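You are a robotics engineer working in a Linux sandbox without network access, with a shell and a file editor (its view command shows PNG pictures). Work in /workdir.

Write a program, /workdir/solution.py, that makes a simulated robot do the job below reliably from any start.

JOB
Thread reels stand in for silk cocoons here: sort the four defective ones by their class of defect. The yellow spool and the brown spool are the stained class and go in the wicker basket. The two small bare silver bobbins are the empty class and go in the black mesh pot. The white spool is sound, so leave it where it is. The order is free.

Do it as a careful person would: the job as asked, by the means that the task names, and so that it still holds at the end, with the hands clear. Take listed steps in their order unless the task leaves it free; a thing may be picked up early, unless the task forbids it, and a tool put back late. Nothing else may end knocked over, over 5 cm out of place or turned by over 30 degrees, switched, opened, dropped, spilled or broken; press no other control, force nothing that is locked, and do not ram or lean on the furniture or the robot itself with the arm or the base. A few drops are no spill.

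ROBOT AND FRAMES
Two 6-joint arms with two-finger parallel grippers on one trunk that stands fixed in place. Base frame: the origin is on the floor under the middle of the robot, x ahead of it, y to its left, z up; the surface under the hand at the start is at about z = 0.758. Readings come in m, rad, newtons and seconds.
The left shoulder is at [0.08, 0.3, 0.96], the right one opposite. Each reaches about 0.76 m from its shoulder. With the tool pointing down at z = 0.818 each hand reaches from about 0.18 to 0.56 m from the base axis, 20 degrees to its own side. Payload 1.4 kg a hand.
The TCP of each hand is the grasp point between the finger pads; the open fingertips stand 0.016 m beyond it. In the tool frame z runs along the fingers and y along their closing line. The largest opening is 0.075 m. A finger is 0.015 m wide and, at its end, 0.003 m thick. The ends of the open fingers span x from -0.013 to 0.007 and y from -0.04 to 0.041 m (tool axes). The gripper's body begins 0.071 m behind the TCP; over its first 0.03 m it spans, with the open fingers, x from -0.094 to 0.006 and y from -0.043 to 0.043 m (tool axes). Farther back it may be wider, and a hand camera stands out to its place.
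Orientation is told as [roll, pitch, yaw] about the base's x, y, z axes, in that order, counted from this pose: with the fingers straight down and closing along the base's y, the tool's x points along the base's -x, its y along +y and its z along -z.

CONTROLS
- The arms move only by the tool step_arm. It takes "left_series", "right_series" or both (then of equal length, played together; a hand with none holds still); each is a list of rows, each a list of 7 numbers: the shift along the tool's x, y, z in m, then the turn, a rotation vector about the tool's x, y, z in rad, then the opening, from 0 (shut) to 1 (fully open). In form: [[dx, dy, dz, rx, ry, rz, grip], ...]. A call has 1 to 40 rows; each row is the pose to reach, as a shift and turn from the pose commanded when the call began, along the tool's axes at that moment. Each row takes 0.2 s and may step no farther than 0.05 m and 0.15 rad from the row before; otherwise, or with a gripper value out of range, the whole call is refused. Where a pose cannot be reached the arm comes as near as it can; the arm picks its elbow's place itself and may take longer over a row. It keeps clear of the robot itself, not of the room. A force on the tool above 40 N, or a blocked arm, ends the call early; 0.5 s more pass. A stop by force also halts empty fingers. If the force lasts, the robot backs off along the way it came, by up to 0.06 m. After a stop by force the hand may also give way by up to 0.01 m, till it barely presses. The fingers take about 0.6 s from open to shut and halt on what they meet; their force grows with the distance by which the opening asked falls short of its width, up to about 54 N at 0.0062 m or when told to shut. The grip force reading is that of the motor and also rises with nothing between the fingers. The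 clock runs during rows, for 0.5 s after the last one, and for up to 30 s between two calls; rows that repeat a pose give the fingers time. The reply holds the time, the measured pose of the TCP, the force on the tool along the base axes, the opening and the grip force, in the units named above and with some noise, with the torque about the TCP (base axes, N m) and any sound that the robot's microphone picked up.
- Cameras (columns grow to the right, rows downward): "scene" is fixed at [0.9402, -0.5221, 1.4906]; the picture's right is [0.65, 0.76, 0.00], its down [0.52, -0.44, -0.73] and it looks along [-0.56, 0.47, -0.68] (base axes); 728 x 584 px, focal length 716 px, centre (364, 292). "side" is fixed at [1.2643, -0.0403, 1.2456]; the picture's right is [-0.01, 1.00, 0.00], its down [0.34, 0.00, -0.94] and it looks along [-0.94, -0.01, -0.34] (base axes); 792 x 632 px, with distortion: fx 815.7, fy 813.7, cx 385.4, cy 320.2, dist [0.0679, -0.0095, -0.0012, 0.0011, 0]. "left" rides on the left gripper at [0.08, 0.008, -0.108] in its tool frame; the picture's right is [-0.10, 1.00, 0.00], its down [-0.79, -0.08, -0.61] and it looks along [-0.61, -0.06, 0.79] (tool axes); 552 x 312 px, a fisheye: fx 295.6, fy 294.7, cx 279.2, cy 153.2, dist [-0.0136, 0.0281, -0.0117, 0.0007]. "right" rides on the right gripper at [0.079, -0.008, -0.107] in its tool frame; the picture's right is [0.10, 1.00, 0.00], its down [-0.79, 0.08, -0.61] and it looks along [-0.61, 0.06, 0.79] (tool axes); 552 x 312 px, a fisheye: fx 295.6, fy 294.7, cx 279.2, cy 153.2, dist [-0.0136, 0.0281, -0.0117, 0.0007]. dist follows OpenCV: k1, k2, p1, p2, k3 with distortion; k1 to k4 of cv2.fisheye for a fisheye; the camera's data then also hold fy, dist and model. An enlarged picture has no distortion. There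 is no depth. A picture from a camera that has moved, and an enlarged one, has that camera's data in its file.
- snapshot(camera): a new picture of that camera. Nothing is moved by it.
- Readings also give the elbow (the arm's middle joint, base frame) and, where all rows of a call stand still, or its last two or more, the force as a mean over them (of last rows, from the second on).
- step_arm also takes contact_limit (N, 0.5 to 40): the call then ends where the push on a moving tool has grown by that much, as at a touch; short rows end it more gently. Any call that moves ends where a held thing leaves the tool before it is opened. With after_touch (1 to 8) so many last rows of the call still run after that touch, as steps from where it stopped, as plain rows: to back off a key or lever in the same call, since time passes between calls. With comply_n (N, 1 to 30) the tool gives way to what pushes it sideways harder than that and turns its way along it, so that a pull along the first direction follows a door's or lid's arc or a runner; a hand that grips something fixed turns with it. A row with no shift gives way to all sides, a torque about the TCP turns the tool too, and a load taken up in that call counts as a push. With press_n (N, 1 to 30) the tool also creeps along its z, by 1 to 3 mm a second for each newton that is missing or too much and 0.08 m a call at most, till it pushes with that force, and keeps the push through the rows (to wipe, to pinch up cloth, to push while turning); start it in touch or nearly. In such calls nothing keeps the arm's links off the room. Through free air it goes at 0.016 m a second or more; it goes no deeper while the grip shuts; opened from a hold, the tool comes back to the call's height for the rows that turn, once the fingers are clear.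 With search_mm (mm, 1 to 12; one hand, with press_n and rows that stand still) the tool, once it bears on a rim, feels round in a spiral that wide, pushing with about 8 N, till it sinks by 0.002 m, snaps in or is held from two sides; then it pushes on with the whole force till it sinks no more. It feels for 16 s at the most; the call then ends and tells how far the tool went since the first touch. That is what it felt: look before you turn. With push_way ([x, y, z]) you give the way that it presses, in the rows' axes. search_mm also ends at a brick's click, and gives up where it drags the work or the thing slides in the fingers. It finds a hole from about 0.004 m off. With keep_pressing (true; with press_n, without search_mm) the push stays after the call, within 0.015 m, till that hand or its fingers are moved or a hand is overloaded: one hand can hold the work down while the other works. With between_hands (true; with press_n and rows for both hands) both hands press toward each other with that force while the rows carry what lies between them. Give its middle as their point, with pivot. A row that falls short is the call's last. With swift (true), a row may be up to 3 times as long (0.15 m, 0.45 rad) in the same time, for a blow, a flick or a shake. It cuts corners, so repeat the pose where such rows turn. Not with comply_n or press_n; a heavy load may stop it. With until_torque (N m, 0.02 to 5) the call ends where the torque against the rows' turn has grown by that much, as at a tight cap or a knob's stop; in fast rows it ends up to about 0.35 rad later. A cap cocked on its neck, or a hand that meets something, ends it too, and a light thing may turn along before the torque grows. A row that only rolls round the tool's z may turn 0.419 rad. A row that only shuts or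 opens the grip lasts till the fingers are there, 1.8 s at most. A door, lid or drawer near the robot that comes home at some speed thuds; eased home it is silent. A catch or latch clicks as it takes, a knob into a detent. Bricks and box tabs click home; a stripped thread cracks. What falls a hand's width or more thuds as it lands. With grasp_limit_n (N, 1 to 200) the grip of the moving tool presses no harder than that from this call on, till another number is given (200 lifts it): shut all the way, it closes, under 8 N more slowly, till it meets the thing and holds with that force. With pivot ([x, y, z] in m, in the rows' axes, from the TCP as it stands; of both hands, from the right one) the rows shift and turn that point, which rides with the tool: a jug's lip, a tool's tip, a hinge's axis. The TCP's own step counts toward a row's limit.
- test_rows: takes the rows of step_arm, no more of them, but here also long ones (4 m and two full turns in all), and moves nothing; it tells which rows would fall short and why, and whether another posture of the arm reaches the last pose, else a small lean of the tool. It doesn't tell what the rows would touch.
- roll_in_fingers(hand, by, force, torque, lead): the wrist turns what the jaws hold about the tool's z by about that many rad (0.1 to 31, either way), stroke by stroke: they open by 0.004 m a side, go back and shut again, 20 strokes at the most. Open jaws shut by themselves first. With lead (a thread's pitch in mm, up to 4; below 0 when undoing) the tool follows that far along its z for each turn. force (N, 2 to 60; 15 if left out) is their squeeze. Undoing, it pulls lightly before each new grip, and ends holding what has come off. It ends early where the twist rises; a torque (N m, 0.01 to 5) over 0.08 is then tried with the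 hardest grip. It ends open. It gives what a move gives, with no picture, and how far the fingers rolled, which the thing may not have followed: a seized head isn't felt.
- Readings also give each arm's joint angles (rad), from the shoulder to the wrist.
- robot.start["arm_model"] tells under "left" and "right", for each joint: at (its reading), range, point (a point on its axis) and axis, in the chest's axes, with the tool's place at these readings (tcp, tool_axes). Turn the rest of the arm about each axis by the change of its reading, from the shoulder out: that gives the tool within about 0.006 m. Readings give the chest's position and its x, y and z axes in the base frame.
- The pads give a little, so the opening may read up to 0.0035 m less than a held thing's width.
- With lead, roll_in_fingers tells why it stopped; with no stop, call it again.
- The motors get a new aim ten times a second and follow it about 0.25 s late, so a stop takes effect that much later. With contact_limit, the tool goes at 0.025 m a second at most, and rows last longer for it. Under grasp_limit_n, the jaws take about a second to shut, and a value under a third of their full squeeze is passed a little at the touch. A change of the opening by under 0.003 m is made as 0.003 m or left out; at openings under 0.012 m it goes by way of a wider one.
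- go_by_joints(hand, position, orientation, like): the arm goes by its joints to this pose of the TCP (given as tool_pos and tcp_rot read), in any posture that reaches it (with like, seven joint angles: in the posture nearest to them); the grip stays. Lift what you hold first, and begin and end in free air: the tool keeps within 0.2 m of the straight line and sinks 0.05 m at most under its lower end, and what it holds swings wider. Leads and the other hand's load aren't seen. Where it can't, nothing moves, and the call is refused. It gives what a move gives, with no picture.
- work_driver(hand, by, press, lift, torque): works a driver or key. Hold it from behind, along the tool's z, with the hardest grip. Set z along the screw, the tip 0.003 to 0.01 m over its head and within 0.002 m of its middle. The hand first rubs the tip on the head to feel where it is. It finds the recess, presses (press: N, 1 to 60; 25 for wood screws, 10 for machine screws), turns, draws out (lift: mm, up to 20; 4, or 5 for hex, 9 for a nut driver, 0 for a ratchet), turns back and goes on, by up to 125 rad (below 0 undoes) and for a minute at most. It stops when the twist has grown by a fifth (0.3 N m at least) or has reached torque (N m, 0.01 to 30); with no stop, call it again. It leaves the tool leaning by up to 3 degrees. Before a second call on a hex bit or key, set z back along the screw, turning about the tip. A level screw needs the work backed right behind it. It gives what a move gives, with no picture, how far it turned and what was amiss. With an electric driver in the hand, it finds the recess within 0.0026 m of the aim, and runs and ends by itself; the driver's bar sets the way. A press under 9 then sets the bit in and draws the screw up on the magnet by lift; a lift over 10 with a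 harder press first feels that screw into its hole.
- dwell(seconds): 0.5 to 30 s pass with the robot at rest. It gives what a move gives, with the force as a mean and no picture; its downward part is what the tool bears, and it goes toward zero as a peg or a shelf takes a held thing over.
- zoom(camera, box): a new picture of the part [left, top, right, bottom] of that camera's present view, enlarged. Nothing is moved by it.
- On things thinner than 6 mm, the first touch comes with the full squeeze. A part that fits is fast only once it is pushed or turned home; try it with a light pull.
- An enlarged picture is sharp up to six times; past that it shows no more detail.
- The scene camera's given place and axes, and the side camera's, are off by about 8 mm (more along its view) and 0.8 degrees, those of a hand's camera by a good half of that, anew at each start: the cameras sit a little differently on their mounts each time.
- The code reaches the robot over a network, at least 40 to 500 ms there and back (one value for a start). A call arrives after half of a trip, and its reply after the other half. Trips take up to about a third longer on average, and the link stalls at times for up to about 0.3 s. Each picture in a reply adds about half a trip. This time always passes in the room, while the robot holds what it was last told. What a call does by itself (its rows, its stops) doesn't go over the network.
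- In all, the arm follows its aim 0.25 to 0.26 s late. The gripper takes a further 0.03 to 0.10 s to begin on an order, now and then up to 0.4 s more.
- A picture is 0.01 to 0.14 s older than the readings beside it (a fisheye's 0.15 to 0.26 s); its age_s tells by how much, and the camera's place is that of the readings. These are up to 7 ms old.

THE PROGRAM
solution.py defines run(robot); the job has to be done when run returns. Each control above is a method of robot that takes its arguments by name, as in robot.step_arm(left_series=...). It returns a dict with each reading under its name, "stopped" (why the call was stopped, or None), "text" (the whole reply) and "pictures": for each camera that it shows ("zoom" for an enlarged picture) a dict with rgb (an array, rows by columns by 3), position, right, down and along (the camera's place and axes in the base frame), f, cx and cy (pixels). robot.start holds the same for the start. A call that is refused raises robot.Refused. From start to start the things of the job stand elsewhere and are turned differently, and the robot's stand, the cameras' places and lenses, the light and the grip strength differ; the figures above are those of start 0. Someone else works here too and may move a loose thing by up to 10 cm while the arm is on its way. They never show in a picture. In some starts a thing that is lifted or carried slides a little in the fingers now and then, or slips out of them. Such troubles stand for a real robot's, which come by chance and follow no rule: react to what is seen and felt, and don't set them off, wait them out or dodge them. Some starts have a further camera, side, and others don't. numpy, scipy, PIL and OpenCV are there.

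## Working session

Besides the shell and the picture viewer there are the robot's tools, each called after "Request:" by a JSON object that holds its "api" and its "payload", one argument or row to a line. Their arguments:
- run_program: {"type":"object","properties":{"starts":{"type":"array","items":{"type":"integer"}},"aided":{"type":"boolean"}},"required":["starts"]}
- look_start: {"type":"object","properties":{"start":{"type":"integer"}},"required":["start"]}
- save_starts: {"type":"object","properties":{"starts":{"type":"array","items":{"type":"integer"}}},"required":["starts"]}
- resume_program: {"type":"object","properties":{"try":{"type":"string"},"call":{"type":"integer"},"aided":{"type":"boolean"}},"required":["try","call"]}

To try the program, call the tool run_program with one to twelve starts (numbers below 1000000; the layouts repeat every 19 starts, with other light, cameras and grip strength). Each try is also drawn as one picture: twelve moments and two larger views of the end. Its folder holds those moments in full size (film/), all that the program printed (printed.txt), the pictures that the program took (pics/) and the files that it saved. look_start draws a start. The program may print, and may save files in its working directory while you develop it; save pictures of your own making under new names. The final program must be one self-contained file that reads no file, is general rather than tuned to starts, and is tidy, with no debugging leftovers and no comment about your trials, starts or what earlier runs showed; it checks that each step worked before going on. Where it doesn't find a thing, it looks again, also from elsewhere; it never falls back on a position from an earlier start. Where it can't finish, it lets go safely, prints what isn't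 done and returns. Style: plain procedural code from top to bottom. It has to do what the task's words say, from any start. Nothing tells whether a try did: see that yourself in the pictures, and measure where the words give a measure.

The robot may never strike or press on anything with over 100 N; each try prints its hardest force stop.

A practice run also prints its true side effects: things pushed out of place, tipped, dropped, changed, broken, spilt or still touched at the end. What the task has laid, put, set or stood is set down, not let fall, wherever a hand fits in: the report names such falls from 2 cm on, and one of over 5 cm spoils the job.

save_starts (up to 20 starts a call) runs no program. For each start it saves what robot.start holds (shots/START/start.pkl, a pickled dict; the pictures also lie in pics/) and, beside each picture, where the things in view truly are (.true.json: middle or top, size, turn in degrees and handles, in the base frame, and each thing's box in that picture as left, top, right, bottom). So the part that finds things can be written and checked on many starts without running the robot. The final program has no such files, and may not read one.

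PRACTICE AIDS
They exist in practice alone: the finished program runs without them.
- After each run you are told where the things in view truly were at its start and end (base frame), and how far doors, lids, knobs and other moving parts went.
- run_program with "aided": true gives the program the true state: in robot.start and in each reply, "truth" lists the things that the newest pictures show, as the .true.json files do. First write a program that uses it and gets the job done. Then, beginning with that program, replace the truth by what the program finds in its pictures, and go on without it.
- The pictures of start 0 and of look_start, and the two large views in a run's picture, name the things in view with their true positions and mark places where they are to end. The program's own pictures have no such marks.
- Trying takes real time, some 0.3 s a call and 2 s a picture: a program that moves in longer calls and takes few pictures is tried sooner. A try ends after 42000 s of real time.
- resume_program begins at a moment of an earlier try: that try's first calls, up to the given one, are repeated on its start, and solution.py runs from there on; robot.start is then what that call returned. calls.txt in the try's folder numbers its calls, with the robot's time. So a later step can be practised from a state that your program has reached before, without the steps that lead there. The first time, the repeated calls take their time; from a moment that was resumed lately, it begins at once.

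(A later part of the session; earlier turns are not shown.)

Request:
{"api": "run_program", "payload": {
  "starts": [123,124,125,126,127,128,129,130,131,132],
  "aided": false
}}

```text
start 123: the program ran to its end; ended at 296 s after 190 calls; force stops 0; side effects: none; picture: runs/025_start123/film.png
truly, at the start (base frame, m): empty bobbin middle [0.548, -0.103, 0.764], turned 3.0 degrees; pen pot middle [0.694, -0.014, 0.807], turned -143.0 degrees; empty bobbin middle [0.467, -0.264, 0.764], turned 99.0 degrees; brown thread spool middle [0.545, -0.165, 0.779], turned 131.0 degrees; finished-work basket middle [0.587, 0.255, 0.808], turned 135.0 degrees; yellow thread spool middle [0.596, -0.323, 0.779], turned 166.0 degrees; white thread spool middle [0.581, -0.274, 0.779], turned 26.0 degrees; middle table drawer middle [0.511, -0.25, 0.666], slid to 0.0 (shut 0.0, open 0.24); right table drawer middle [0.511, -0.53, 0.666], slid to 0.0 (shut 0.0, open 0.24); yellow marking chalk middle [0.567, -0.628, 0.761], turned -140.0 degrees; mobile phone middle [0.735, -0.165, 0.762], turned -86.0 degrees; cut ankara piece middle [0.763, -0.307, 0.758], its own corners [[0.663, -0.232, 0.758], [0.664, -0.379, 0.758], [0.86, -0.379, 0.758], [0.859, -0.231, 0.759]], 100% lying open; quilted lining piece middle [0.762, -0.476, 0.759], its own corners [[0.666, -0.396, 0.758], [0.658, -0.544, 0.758], [0.856, -0.555, 0.759], [0.863, -0.406, 0.759]], 100% lying open
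truly, at the end (base frame, m): empty bobbin middle [0.683, 0.011, 0.771], turned -176.0 degrees; pen pot middle [0.694, -0.014, 0.807], turned -143.0 degrees; empty bobbin middle [0.672, -0.007, 0.768], turned 76.0 degrees; brown thread spool middle [0.528, 0.31, 0.787], turned 150.0 degrees; finished-work basket middle [0.587, 0.255, 0.808], turned 135.0 degrees; yellow thread spool middle [0.624, 0.217, 0.787], turned -111.0 degrees; white thread spool middle [0.581, -0.274, 0.779], turned 26.0 degrees; yellow marking chalk middle [0.567, -0.628, 0.761], turned -140.0 degrees; right table drawer middle [0.511, -0.53, 0.666], slid to 0.0 (shut 0.0, open 0.24)
truly, parts that move: middle table drawer slides from 0 (shut) to 240 (open) mm: 0 at the start, 0 to 0 on the way, 0 at the end; right table drawer slides from 0 (shut) to 240 (open) mm: 0 at the start, 0 to 0 on the way, 0 at the end; left table drawer slides from 0 (shut) to 240 (open) mm: 0 at the start, 0 to 0 on the way, 0 at the end; stitch length lever turns from 30 (shut) to -28 (open) degrees: 22 at the start, 22 to 22 on the way, 22 at the end; thread take-up lever slides from -35 (shut) to 12 (open) mm: -0 at the start, -0 to -0 on the way, -0 at the end; needle bar slides from -3 (shut) to 29 (open) mm: 7.7 at the start, 7.7 to 7.7 on the way, 7.7 at the end; foot pressure screw turns from -180 (shut) to 180 (open) degrees: 0 at the start, 0 to 0 on the way, 0 at the end; presser foot slides from 0 (shut) to 10 (open) mm: 1 at the start, 1 to 1 on the way, 1 at the end

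start 124: the program ran to its end; ended at 359 s after 186 calls; force stops 0; side effects: none; picture: runs/025_start124/film.png
truly, at the start (base frame, m): empty bobbin middle [0.551, -0.403, 0.764], turned -57.0 degrees; pen pot middle [0.741, -0.093, 0.807], turned -13.0 degrees; empty bobbin middle [0.473, -0.156, 0.764], turned -88.0 degrees; brown thread spool middle [0.53, -0.129, 0.779], turned -61.0 degrees; finished-work basket middle [0.651, 0.2, 0.809], turned 48.0 degrees; yellow thread spool middle [0.592, -0.454, 0.779], turned 15.0 degrees; white thread spool middle [0.648, -0.235, 0.779], turned 85.0 degrees; right table drawer middle [0.561, -0.58, 0.666], slid to 0.0 (shut 0.0, open 0.24); yellow marking chalk middle [0.617, -0.678, 0.761], turned -140.0 degrees
truly, at the end (base frame, m): empty bobbin middle [0.764, -0.087, 0.771], turned 132.0 degrees; pen pot middle [0.741, -0.093, 0.807], turned -13.0 degrees; empty bobbin middle [0.733, -0.108, 0.768], turned 117.0 degrees; brown thread spool middle [0.691, 0.252, 0.788], turned 14.0 degrees; finished-work basket middle [0.651, 0.2, 0.809], turned 47.0 degrees; yellow thread spool middle [0.595, 0.174, 0.788], turned 73.0 degrees; white thread spool middle [0.648, -0.235, 0.779], turned 85.0 degrees; right table drawer middle [0.561, -0.58, 0.666], slid to 0.0 (shut 0.0, open 0.24); yellow marking chalk middle [0.617, -0.678, 0.761], turned -140.0 degrees
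truly, parts that move: right table drawer slides from 0 (shut) to 240 (open) mm: 0 at the start, 0 to 0 on the way, 0 at the end; left table drawer slides from 0 (shut) to 240 (open) mm: 0 at the start, 0 to 0 on the way, 0 at the end; middle table drawer slides from 0 (shut) to 240 (open) mm: 0 at the start, 0 to 0 on the way, 0 at the end; needle bar slides from -3 (shut) to 29 (open) mm: 7.7 at the start, 7.7 to 7.7 on the way, 7.7 at the end; foot pressure screw turns from -180 (shut) to 180 (open) degrees: 0 at the start, 0 to 0 on the way, 0 at the end; stitch length lever turns from 30 (shut) to -28 (open) degrees: 22 at the start, 22 to 22 on the way, 22 at the end; presser foot slides from 0 (shut) to 10 (open) mm: 1 at the start, 1 to 1 on the way, 1 at the end; winder spindle turns from 0 (shut) to 360 (open) degrees: 0 at the start, 0 to 0 on the way, 0 at the end

start 125: the program ran to its end; ended at 291 s after 167 calls; force stops 0; side effects: none; picture: runs/025_start125/film.png
truly, at the start (base frame, m): empty bobbin middle [0.46, -0.185, 0.764], turned -27.0 degrees; pen pot middle [0.735, -0.016, 0.807], turned 13.0 degrees; empty bobbin middle [0.459, -0.136, 0.764], turned 46.0 degrees; brown thread spool middle [0.574, -0.047, 0.779], turned 135.0 degrees; finished-work basket middle [0.588, 0.336, 0.808], turned 109.0 degrees; yellow thread spool middle [0.572, -0.211, 0.779], turned 88.0 degrees; white thread spool middle [0.556, -0.133, 0.779], turned 179.0 degrees; middle table drawer middle [0.561, -0.25, 0.666], slid to 0.0 (shut 0.0, open 0.24); right table drawer middle [0.561, -0.53, 0.666], slid to 0.0 (shut 0.0, open 0.24); yellow marking chalk middle [0.617, -0.628, 0.761], turned -140.0 degrees; mobile phone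 middle [0.785, -0.165, 0.762], turned -86.0 degrees; cut ankara piece middle [0.813, -0.307, 0.758], its own corners [[0.713, -0.232, 0.758], [0.714, -0.379, 0.758], [0.91, -0.379, 0.758], [0.909, -0.231, 0.759]], 100% lying open
truly, at the end (base frame, m): empty bobbin middle [0.724, -0.001, 0.768], turned 143.0 degrees; pen pot middle [0.735, -0.016, 0.807], turned 13.0 degrees; empty bobbin middle [0.712, -0.025, 0.768], turned 100.0 degrees; brown thread spool middle [0.61, 0.283, 0.787], turned 111.0 degrees; finished-work basket middle [0.588, 0.336, 0.808], turned 109.0 degrees; yellow thread spool middle [0.548, 0.378, 0.787], turned 162.0 degrees; white thread spool middle [0.556, -0.133, 0.779], turned 179.0 degrees; right table drawer middle [0.561, -0.53, 0.666], slid to 0.0 (shut 0.0, open 0.24); yellow marking chalk middle [0.617, -0.628, 0.761], turned -140.0 degrees
truly, parts that move: middle table drawer slides from 0 (shut) to 240 (open) mm: 0 at the start, 0 to 0 on the way, 0 at the end; right table drawer slides from 0 (shut) to 240 (open) mm: 0 at the start, 0 to 0 on the way, 0 at the end; stitch length lever turns from 30 (shut) to -28 (open) degrees: 22 at the start, 22 to 22 on the way, 22 at the end; left table drawer slides from 0 (shut) to 240 (open) mm: 0 at the start, 0 to 0 on the way, 0 at the end; hand wheel turns from 0 (shut) to 360 (open) degrees: -0 at the start, -0 to -0 on the way, -0 at the end; winder spindle turns from 0 (shut) to 360 (open) degrees: 0 at the start, 0 to 0 on the way, 0 at the end; thread take-up lever slides from -35 (shut) to 12 (open) mm: -0 at the start, -0 to -0 on the way, -0 at the end; needle bar slides from -3 (shut) to 29 (open) mm: 7.7 at the start, 7.7 to 7.7 on the way, 7.7 at the end

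start 126: the program ran to its end; ended at 257 s after 168 calls; force stops 0; side effects: none; picture: runs/025_start126/film.png
truly, at the start (base frame, m): empty bobbin middle [0.486, -0.246, 0.764], turned 180.0 degrees; pen pot middle [0.65, -0.057, 0.807], turned 20.0 degrees; empty bobbin middle [0.509, -0.177, 0.764], turned 43.0 degrees; brown thread spool middle [0.513, -0.081, 0.779], turned 12.0 degrees; finished-work basket middle [0.6, 0.241, 0.809], turned 77.0 degrees; yellow thread spool middle [0.492, -0.338, 0.779], turned 140.0 degrees; white thread spool middle [0.601, -0.195, 0.779], turned -18.0 degrees; middle table drawer middle [0.511, -0.25, 0.666], slid to 0.0 (shut 0.0, open 0.24); right table drawer middle [0.511, -0.53, 0.666], slid to 0.0 (shut 0.0, open 0.24); yellow marking chalk middle [0.567, -0.628, 0.761], turned -140.0 degrees; mobile phone middle [0.735, -0.165, 0.762], turned -86.0 degrees; cut ankara piece middle [0.763, -0.307, 0.758], its own corners [[0.663, -0.232, 0.758], [0.664, -0.379, 0.758], [0.86, -0.379, 0.758], [0.859, -0.231, 0.759]], 100% lying open; quilted lining piece middle [0.762, -0.476, 0.759], its own corners [[0.666, -0.396, 0.758], [0.658, -0.544, 0.758], [0.856, -0.555, 0.759], [0.863, -0.406, 0.759]], 100% lying open
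truly, at the end (base frame, m): empty bobbin middle [0.664, -0.067, 0.771], turned 1.0 degrees; pen pot middle [0.649, -0.057, 0.807], turned 20.0 degrees; empty bobbin middle [0.624, -0.065, 0.768], turned -143.0 degrees; brown thread spool middle [0.609, 0.292, 0.788], turned 124.0 degrees; finished-work basket middle [0.6, 0.241, 0.809], turned 77.0 degrees; yellow thread spool middle [0.558, 0.187, 0.788], turned 179.0 degrees; white thread spool middle [0.601, -0.195, 0.779], turned -18.0 degrees; yellow marking chalk middle [0.567, -0.628, 0.761], turned -140.0 degrees; right table drawer middle [0.511, -0.53, 0.666], slid to 0.0 (shut 0.0, open 0.24)
truly, parts that move: middle table drawer slides from 0 (shut) to 240 (open) mm: 0 at the start, 0 to 0 on the way, 0 at the end; right table drawer slides from 0 (shut) to 240 (open) mm: 0 at the start, 0 to 0 on the way, 0 at the end; left table drawer slides from 0 (shut) to 240 (open) mm: 0 at the start, 0 to 0 on the way, 0 at the end; stitch length lever turns from 30 (shut) to -28 (open) degrees: 22 at the start, 22 to 22 on the way, 22 at the end; winder spindle turns from 0 (shut) to 360 (open) degrees: 0 at the start, 0 to 0 on the way, 0 at the end; hand wheel turns from 0 (shut) to 360 (open) degrees: -0 at the start, -0 to -0 on the way, -0 at the end; thread take-up lever slides from -35 (shut) to 12 (open) mm: -0 at the start, -0 to -0 on the way, -0 at the end; needle bar slides from -3 (shut) to 29 (open) mm: 7.7 at the start, 7.7 to 7.7 on the way, 7.7 at the end

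start 127: the program ran to its end; ended at 385 s after 209 calls; force stops 0; side effects: none; picture: runs/025_start127/film.png
truly, at the start (base frame, m): empty bobbin middle [0.459, -0.249, 0.764], turned -50.0 degrees; pen pot middle [0.675, -0.032, 0.807], turned -102.0 degrees; empty bobbin middle [0.454, -0.175, 0.764], turned 116.0 degrees; brown thread spool middle [0.533, -0.143, 0.779], turned 55.0 degrees; finished-work basket middle [0.59, 0.248, 0.808], turned -179.0 degrees; yellow thread spool middle [0.649, -0.336, 0.779], turned -32.0 degrees; white thread spool middle [0.562, -0.281, 0.779], turned -9.0 degrees; middle table drawer middle [0.561, -0.3, 0.666], slid to 0.0 (shut 0.0, open 0.24); right table drawer middle [0.561, -0.58, 0.666], slid to 0.0 (shut 0.0, open 0.24); mobile phone middle [0.785, -0.215, 0.762], turned -86.0 degrees; cut ankara piece middle [0.813, -0.357, 0.758], its own corners [[0.713, -0.282, 0.758], [0.714, -0.429, 0.758], [0.91, -0.429, 0.758], [0.909, -0.281, 0.759]], 100% lying open; yellow marking chalk middle [0.617, -0.678, 0.761], turned -140.0 degrees
truly, at the end (base frame, m): empty bobbin middle [0.675, -0.007, 0.771], turned -76.0 degrees; pen pot middle [0.675, -0.032, 0.807], turned -102.0 degrees; empty bobbin middle [0.662, -0.016, 0.771], turned 16.0 degrees; brown thread spool middle [0.654, 0.233, 0.788], turned 100.0 degrees; finished-work basket middle [0.59, 0.248, 0.808], turned -179.0 degrees; yellow thread spool middle [0.519, 0.234, 0.788], turned 27.0 degrees; white thread spool middle [0.562, -0.281, 0.779], turned -9.0 degrees; right table drawer middle [0.561, -0.58, 0.666], slid to 0.0 (shut 0.0, open 0.24); yellow marking chalk middle [0.617, -0.678, 0.761], turned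 -140.0 degrees
truly, parts that move: middle table drawer slides from 0 (shut) to 240 (open) mm: 0 at the start, 0 to 0 on the way, 0 at the end; right table drawer slides from 0 (shut) to 240 (open) mm: 0 at the start, 0 to 0 on the way, 0 at the end; left table drawer slides from 0 (shut) to 240 (open) mm: 0 at the start, 0 to 0 on the way, 0 at the end; hand wheel turns from 0 (shut) to 360 (open) degrees: -0 at the start, -0 to -0 on the way, -0 at the end; hand crank turns from 0 (shut) to 360 (open) degrees: -0 at the start, -0 to -0 on the way, -0 at the end; bobbin winder lever turns from 0 (shut) to 50 (open) degrees: 0 at the start, 0 to 0 on the way, 0 at the end; stitch length lever turns from 30 (shut) to -28 (open) degrees: 22 at the start, 22 to 22 on the way, 22 at the end; thread take-up lever slides from -35 (shut) to 12 (open) mm: -0 at the start, -0 to -0 on the way, -0 at the end

start 128: the program ran to its end; ended at 344 s after 180 calls; force stops 0; side effects: none; picture: runs/025_start128/film.png
truly, at the start (base frame, m): empty bobbin middle [0.597, -0.12, 0.764], turned -168.0 degrees; pen pot middle [0.557, -0.022, 0.807], turned 18.0 degrees; empty bobbin middle [0.572, -0.168, 0.764], turned 23.0 degrees; brown thread spool middle [0.447, -0.106, 0.779], turned 50.0 degrees; finished-work basket middle [0.672, 0.195, 0.808], turned -162.0 degrees; yellow thread spool middle [0.49, -0.22, 0.779], turned 5.0 degrees; white thread spool middle [0.64, -0.238, 0.779], turned 178.0 degrees; middle table drawer middle [0.511, -0.2, 0.666], slid to 0.0 (shut 0.0, open 0.24); right table drawer middle [0.511, -0.48, 0.666], slid to 0.0 (shut 0.0, open 0.24); yellow marking chalk middle [0.567, -0.578, 0.761], turned -140.0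 degrees; cut ankara piece middle [0.763, -0.257, 0.758], its own corners [[0.663, -0.182, 0.758], [0.664, -0.329, 0.758], [0.86, -0.329, 0.758], [0.859, -0.181, 0.759]], 100% lying open; mobile phone middle [0.735, -0.115, 0.762], turned -86.0 degrees; quilted lining piece middle [0.762, -0.426, 0.759], its own corners [[0.666, -0.346, 0.758], [0.658, -0.494, 0.758], [0.856, -0.505, 0.759], [0.863, -0.356, 0.759]], 100% lying open
truly, at the end (base frame, m): empty bobbin middle [0.559, -0.04, 0.768], turned -96.0 degrees; pen pot middle [0.557, -0.022, 0.807], turned 18.0 degrees; empty bobbin middle [0.57, -0.016, 0.768], turned 24.0 degrees; brown thread spool middle [0.588, 0.185, 0.787], turned 121.0 degrees; finished-work basket middle [0.672, 0.195, 0.808], turned -162.0 degrees; yellow thread spool middle [0.629, 0.142, 0.787], turned 42.0 degrees; white thread spool middle [0.64, -0.238, 0.779], turned 178.0 degrees; yellow marking chalk middle [0.567, -0.578, 0.761], turned -140.0 degrees; right table drawer middle [0.511, -0.48, 0.666], slid to 0.0 (shut 0.0, open 0.24)
truly, parts that move: middle table drawer slides from 0 (shut) to 240 (open) mm: 0 at the start, 0 to 0 on the way, 0 at the end; right table drawer slides from 0 (shut) to 240 (open) mm: 0 at the start, 0 to 0 on the way, 0 at the end; stitch length lever turns from 30 (shut) to -28 (open) degrees: 22 at the start, 22 to 22 on the way, 22 at the end; winder spindle turns from 0 (shut) to 360 (open) degrees: 0 at the start, 0 to 0 on the way, 0 at the end; hand wheel turns from 0 (shut) to 360 (open) degrees: -0 at the start, -0 to -0 on the way, -0 at the end; bobbin winder lever turns from 0 (shut) to 50 (open) degrees: 0 at the start, 0 to 0 on the way, 0 at the end; hand crank turns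 from 0 (shut) to 360 (open) degrees: -0 at the start, -0 to -0 on the way, -0 at the end
Looking again: the bobbin is not to be seen where it was

start 129: the program ran to its end; ended at 261 s after 168 calls; force stops 0; side effects: none; picture: runs/025_start129/film.png
truly, at the start (base frame, m): empty bobbin middle [0.557, -0.195, 0.764], turned 70.0 degrees; pen pot middle [0.635, -0.066, 0.807], turned -130.0 degrees; empty bobbin middle [0.513, -0.023, 0.764], turned 127.0 degrees; brown thread spool middle [0.456, -0.177, 0.779], turned -42.0 degrees; finished-work basket middle [0.654, 0.199, 0.808], turned -145.0 degrees; yellow thread spool middle [0.646, -0.373, 0.779], turned 81.0 degrees; white thread spool middle [0.681, -0.317, 0.779], turned 67.0 degrees; middle table drawer middle [0.561, -0.25, 0.666], slid to 0.0 (shut 0.0, open 0.24); right table drawer middle [0.561, -0.53, 0.666], slid to 0.0 (shut 0.0, open 0.24); yellow marking chalk middle [0.617, -0.628, 0.761], turned -140.0 degrees; mobile phone middle [0.785, -0.165, 0.762], turned -86.0 degrees; cut ankara piece middle [0.813, -0.307, 0.758], its own corners [[0.713, -0.232, 0.758], [0.714, -0.379, 0.758], [0.91, -0.379, 0.758], [0.909, -0.231, 0.759]], 100% lying open
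truly, at the end (base frame, m): empty bobbin middle [0.657, -0.079, 0.771], turned 166.0 degrees; pen pot middle [0.635, -0.066, 0.807], turned -130.0 degrees; empty bobbin middle [0.644, -0.042, 0.771], turned -115.0 degrees; brown thread spool middle [0.611, 0.196, 0.787], turned -40.0 degrees; finished-work basket middle [0.654, 0.199, 0.808], turned -145.0 degrees; yellow thread spool middle [0.579, 0.176, 0.787], turned -178.0 degrees; white thread spool middle [0.681, -0.317, 0.779], turned 67.0 degrees; right table drawer middle [0.561, -0.53, 0.666], slid to 0.0 (shut 0.0, open 0.24); yellow marking chalk middle [0.617, -0.628, 0.761], turned -140.0 degrees
truly, parts that move: middle table drawer slides from 0 (shut) to 240 (open) mm: 0 at the start, 0 to 0 on the way, 0 at the end; right table drawer slides from 0 (shut) to 240 (open) mm: 0 at the start, 0 to 0 on the way, 0 at the end; stitch length lever turns from 30 (shut) to -28 (open) degrees: 22 at the start, 22 to 22 on the way, 22 at the end; winder spindle turns from 0 (shut) to 360 (open) degrees: 0 at the start, 0 to 0 on the way, 0 at the end; hand wheel turns from 0 (shut) to 360 (open) degrees: -0 at the start, -0 to -0 on the way, -0 at the end; needle bar slides from -3 (shut) to 29 (open) mm: 7.7 at the start, 7.7 to 7.7 on the way, 7.7 at the end; presser foot slides from 0 (shut) to 10 (open) mm: 1 at the start, 1 to 1 on the way, 1 at the end; hand crank turns from 0 (shut) to 360 (open) degrees: -0 at the start, -0 to -0 on the way, -0 at the end

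start 130: the program ran to its end; ended at 264 s after 164 calls; force stops 0; side effects: none; picture: runs/025_start130/film.png
truly, at the start (base frame, m): empty bobbin middle [0.568, -0.198, 0.764], turned -59.0 degrees; pen pot middle [0.734, -0.029, 0.807], turned 86.0 degrees; empty bobbin middle [0.542, -0.131, 0.764], turned -90.0 degrees; brown thread spool middle [0.587, -0.035, 0.779], turned -12.0 degrees; finished-work basket middle [0.653, 0.22, 0.808], turned -161.0 degrees; yellow thread spool middle [0.473, -0.379, 0.779], turned 40.0 degrees; white thread spool middle [0.625, -0.222, 0.779], turned -170.0 degrees; middle table drawer middle [0.561, -0.25, 0.666], slid to 0.0 (shut 0.0, open 0.24); right table drawer middle [0.561, -0.53, 0.666], slid to 0.0 (shut 0.0, open 0.24); yellow marking chalk middle [0.617, -0.628, 0.761], turned -140.0 degrees; mobile phone middle [0.785, -0.165, 0.762], turned -86.0 degrees; cut ankara piece middle [0.813, -0.307, 0.758], its own corners [[0.713, -0.232, 0.758], [0.714, -0.379, 0.758], [0.91, -0.379, 0.758], [0.909, -0.231, 0.759]], 100% lying open
truly, at the end (base frame, m): empty bobbin middle [0.753, -0.045, 0.783], turned 153.0 degrees; pen pot middle [0.734, -0.029, 0.807], turned 86.0 degrees; empty bobbin middle [0.748, -0.036, 0.768], turned -70.0 degrees; brown thread spool middle [0.714, 0.246, 0.787], turned 32.0 degrees; finished-work basket middle [0.653, 0.22, 0.808], turned -161.0 degrees; yellow thread spool middle [0.582, 0.185, 0.787], turned 174.0 degrees; white thread spool middle [0.625, -0.222, 0.779], turned -170.0 degrees; right table drawer middle [0.561, -0.53, 0.666], slid to 0.0 (shut 0.0, open 0.24); yellow marking chalk middle [0.617, -0.628, 0.761], turned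 -140.0 degrees
truly, parts that move: middle table drawer slides from 0 (shut) to 240 (open) mm: 0 at the start, 0 to 0 on the way, 0 at the end; right table drawer slides from 0 (shut) to 240 (open) mm: 0 at the start, 0 to 0 on the way, 0 at the end; stitch length lever turns from 30 (shut) to -28 (open) degrees: 22 at the start, 22 to 22 on the way, 22 at the end; hand crank turns from 0 (shut) to 360 (open) degrees: -0 at the start, -0 to -0 on the way, -0 at the end; hand wheel turns from 0 (shut) to 360 (open) degrees: -0 at the start, -0 to -0 on the way, -0 at the end; winder spindle turns from 0 (shut) to 360 (open) degrees: 0 at the start, 0 to 0 on the way, 0 at the end; bobbin winder lever turns from 0 (shut) to 50 (open) degrees: 0 at the start, 0 to 0 on the way, 0 at the end; thread take-up lever slides from -35 (shut) to 12 (open) mm: -0 at the start, -0 to -0 on the way, -0 at the end

start 131: the program ran to its end; ended at 280 s after 171 calls; force stops 0; side effects: none; picture: runs/025_start131/film.png
truly, at the start (base frame, m): empty bobbin middle [0.471, -0.315, 0.764], turned 27.0 degrees; pen pot middle [0.674, -0.091, 0.807], turned -26.0 degrees; empty bobbin middle [0.425, -0.316, 0.764], turned -86.0 degrees; brown thread spool middle [0.39, -0.062, 0.779], turned -90.0 degrees; finished-work basket middle [0.644, 0.175, 0.809], turned 95.0 degrees; yellow thread spool middle [0.573, -0.448, 0.779], turned 42.0 degrees; white thread spool middle [0.612, -0.297, 0.779], turned 6.0 degrees; right table drawer middle [0.511, -0.58, 0.666], slid to 0.0 (shut 0.0, open 0.24); yellow marking chalk middle [0.567, -0.678, 0.761], turned -140.0 degrees; middle table drawer middle [0.511, -0.3, 0.666], slid to 0.0 (shut 0.0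, open 0.24)
truly, at the end (base frame, m): empty bobbin middle [0.669, -0.09, 0.768], turned -2.0 degrees; pen pot middle [0.674, -0.091, 0.807], turned -26.0 degrees; empty bobbin middle [0.665, -0.115, 0.771], turned -165.0 degrees; brown thread spool middle [0.632, 0.222, 0.788], turned -40.0 degrees; finished-work basket middle [0.645, 0.174, 0.809], turned 94.0 degrees; yellow thread spool middle [0.626, 0.158, 0.788], turned 115.0 degrees; white thread spool middle [0.612, -0.297, 0.779], turned 6.0 degrees; right table drawer middle [0.511, -0.58, 0.666], slid to 0.0 (shut 0.0, open 0.24); yellow marking chalk middle [0.567, -0.678, 0.761], turned -140.0 degrees; middle table drawer middle [0.511, -0.3, 0.666], slid to 0.0 (shut 0.0, open 0.24)
truly, parts that move: right table drawer slides from 0 (shut) to 240 (open) mm: 0 at the start, 0 to 0 on the way, 0 at the end; middle table drawer slides from 0 (shut) to 240 (open) mm: 0 at the start, 0 to 0 on the way, 0 at the end; left table drawer slides from 0 (shut) to 240 (open) mm: 0 at the start, 0 to 0 on the way, 0 at the end; stitch length lever turns from 30 (shut) to -28 (open) degrees: 22 at the start, 22 to 22 on the way, 22 at the end; needle bar slides from -3 (shut) to 29 (open) mm: 7.7 at the start, 7.7 to 7.7 on the way, 7.7 at the end; foot pressure screw turns from -180 (shut) to 180 (open) degrees: 0 at the start, 0 to 0 on the way, 0 at the end; winder spindle turns from 0 (shut) to 360 (open) degrees: 0 at the start, 0 to 0 on the way, 0 at the end; thread tension dial turns from -120 (shut) to 120 (open) degrees: 0 at the start, 0 to 0 on the way, 0 at the end

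start 132: the program ran to its end; ended at 289 s after 165 calls; force stops 0; side effects: none; picture: runs/025_start132/film.png
truly, at the start (base frame, m): empty bobbin middle [0.485, -0.182, 0.764], turned -7.0 degrees; pen pot middle [0.722, -0.015, 0.807], turned -90.0 degrees; empty bobbin middle [0.543, -0.074, 0.764], turned 139.0 degrees; brown thread spool middle [0.496, -0.093, 0.779], turned -14.0 degrees; finished-work basket middle [0.636, 0.243, 0.808], turned -69.0 degrees; yellow thread spool middle [0.523, -0.339, 0.779], turned -171.0 degrees; white thread spool middle [0.533, -0.291, 0.779], turned 69.0 degrees; middle table drawer middle [0.561, -0.25, 0.666], slid to 0.0 (shut 0.0, open 0.24); right table drawer middle [0.561, -0.53, 0.666], slid to 0.0 (shut 0.0, open 0.24); yellow marking chalk middle [0.617, -0.628, 0.761], turned -140.0 degrees; mobile phone middle [0.785, -0.165, 0.762], turned -86.0 degrees; cut ankara piece middle [0.813, -0.307, 0.758], its own corners [[0.713, -0.232, 0.758], [0.714, -0.379, 0.758], [0.91, -0.379, 0.758], [0.909, -0.231, 0.759]], 100% lying open
truly, at the end (base frame, m): empty bobbin middle [0.7, -0.021, 0.771], turned -12.0 degrees; pen pot middle [0.722, -0.015, 0.807], turned -90.0 degrees; empty bobbin middle [0.724, 0.001, 0.768], turned 70.0 degrees; brown thread spool middle [0.652, 0.17, 0.787], turned -76.0 degrees; finished-work basket middle [0.636, 0.243, 0.808], turned -69.0 degrees; yellow thread spool middle [0.593, 0.269, 0.787], turned -157.0 degrees; white thread spool middle [0.533, -0.291, 0.779], turned 69.0 degrees; right table drawer middle [0.561, -0.53, 0.666], slid to 0.0 (shut 0.0, open 0.24)
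truly, parts that move: middle table drawer slides from 0 (shut) to 240 (open) mm: 0 at the start, 0 to 0 on the way, 0 at the end; right table drawer slides from 0 (shut) to 240 (open) mm: 0 at the start, 0 to 0 on the way, 0 at the end; stitch length lever turns from 30 (shut) to -28 (open) degrees: 22 at the start, 22 to 22 on the way, 22 at the end; winder spindle turns from 0 (shut) to 360 (open) degrees: 0 at the start, 0 to 0 on the way, 0 at the end; hand wheel turns from 0 (shut) to 360 (open) degrees: -0 at the start, -0 to -0 on the way, -0 at the end; bobbin winder lever turns from 0 (shut) to 50 (open) degrees: 0 at the start, 0 to 0 on the way, 0 at the end; needle bar slides from -3 (shut) to 29 (open) mm: 7.7 at the start, 7.7 to 7.7 on the way, 7.7 at the end; foot pressure screw turns from -180 (shut) to 180 (open) degrees: 0 at the start, 0 to 0 on the way, 0 at the end
```

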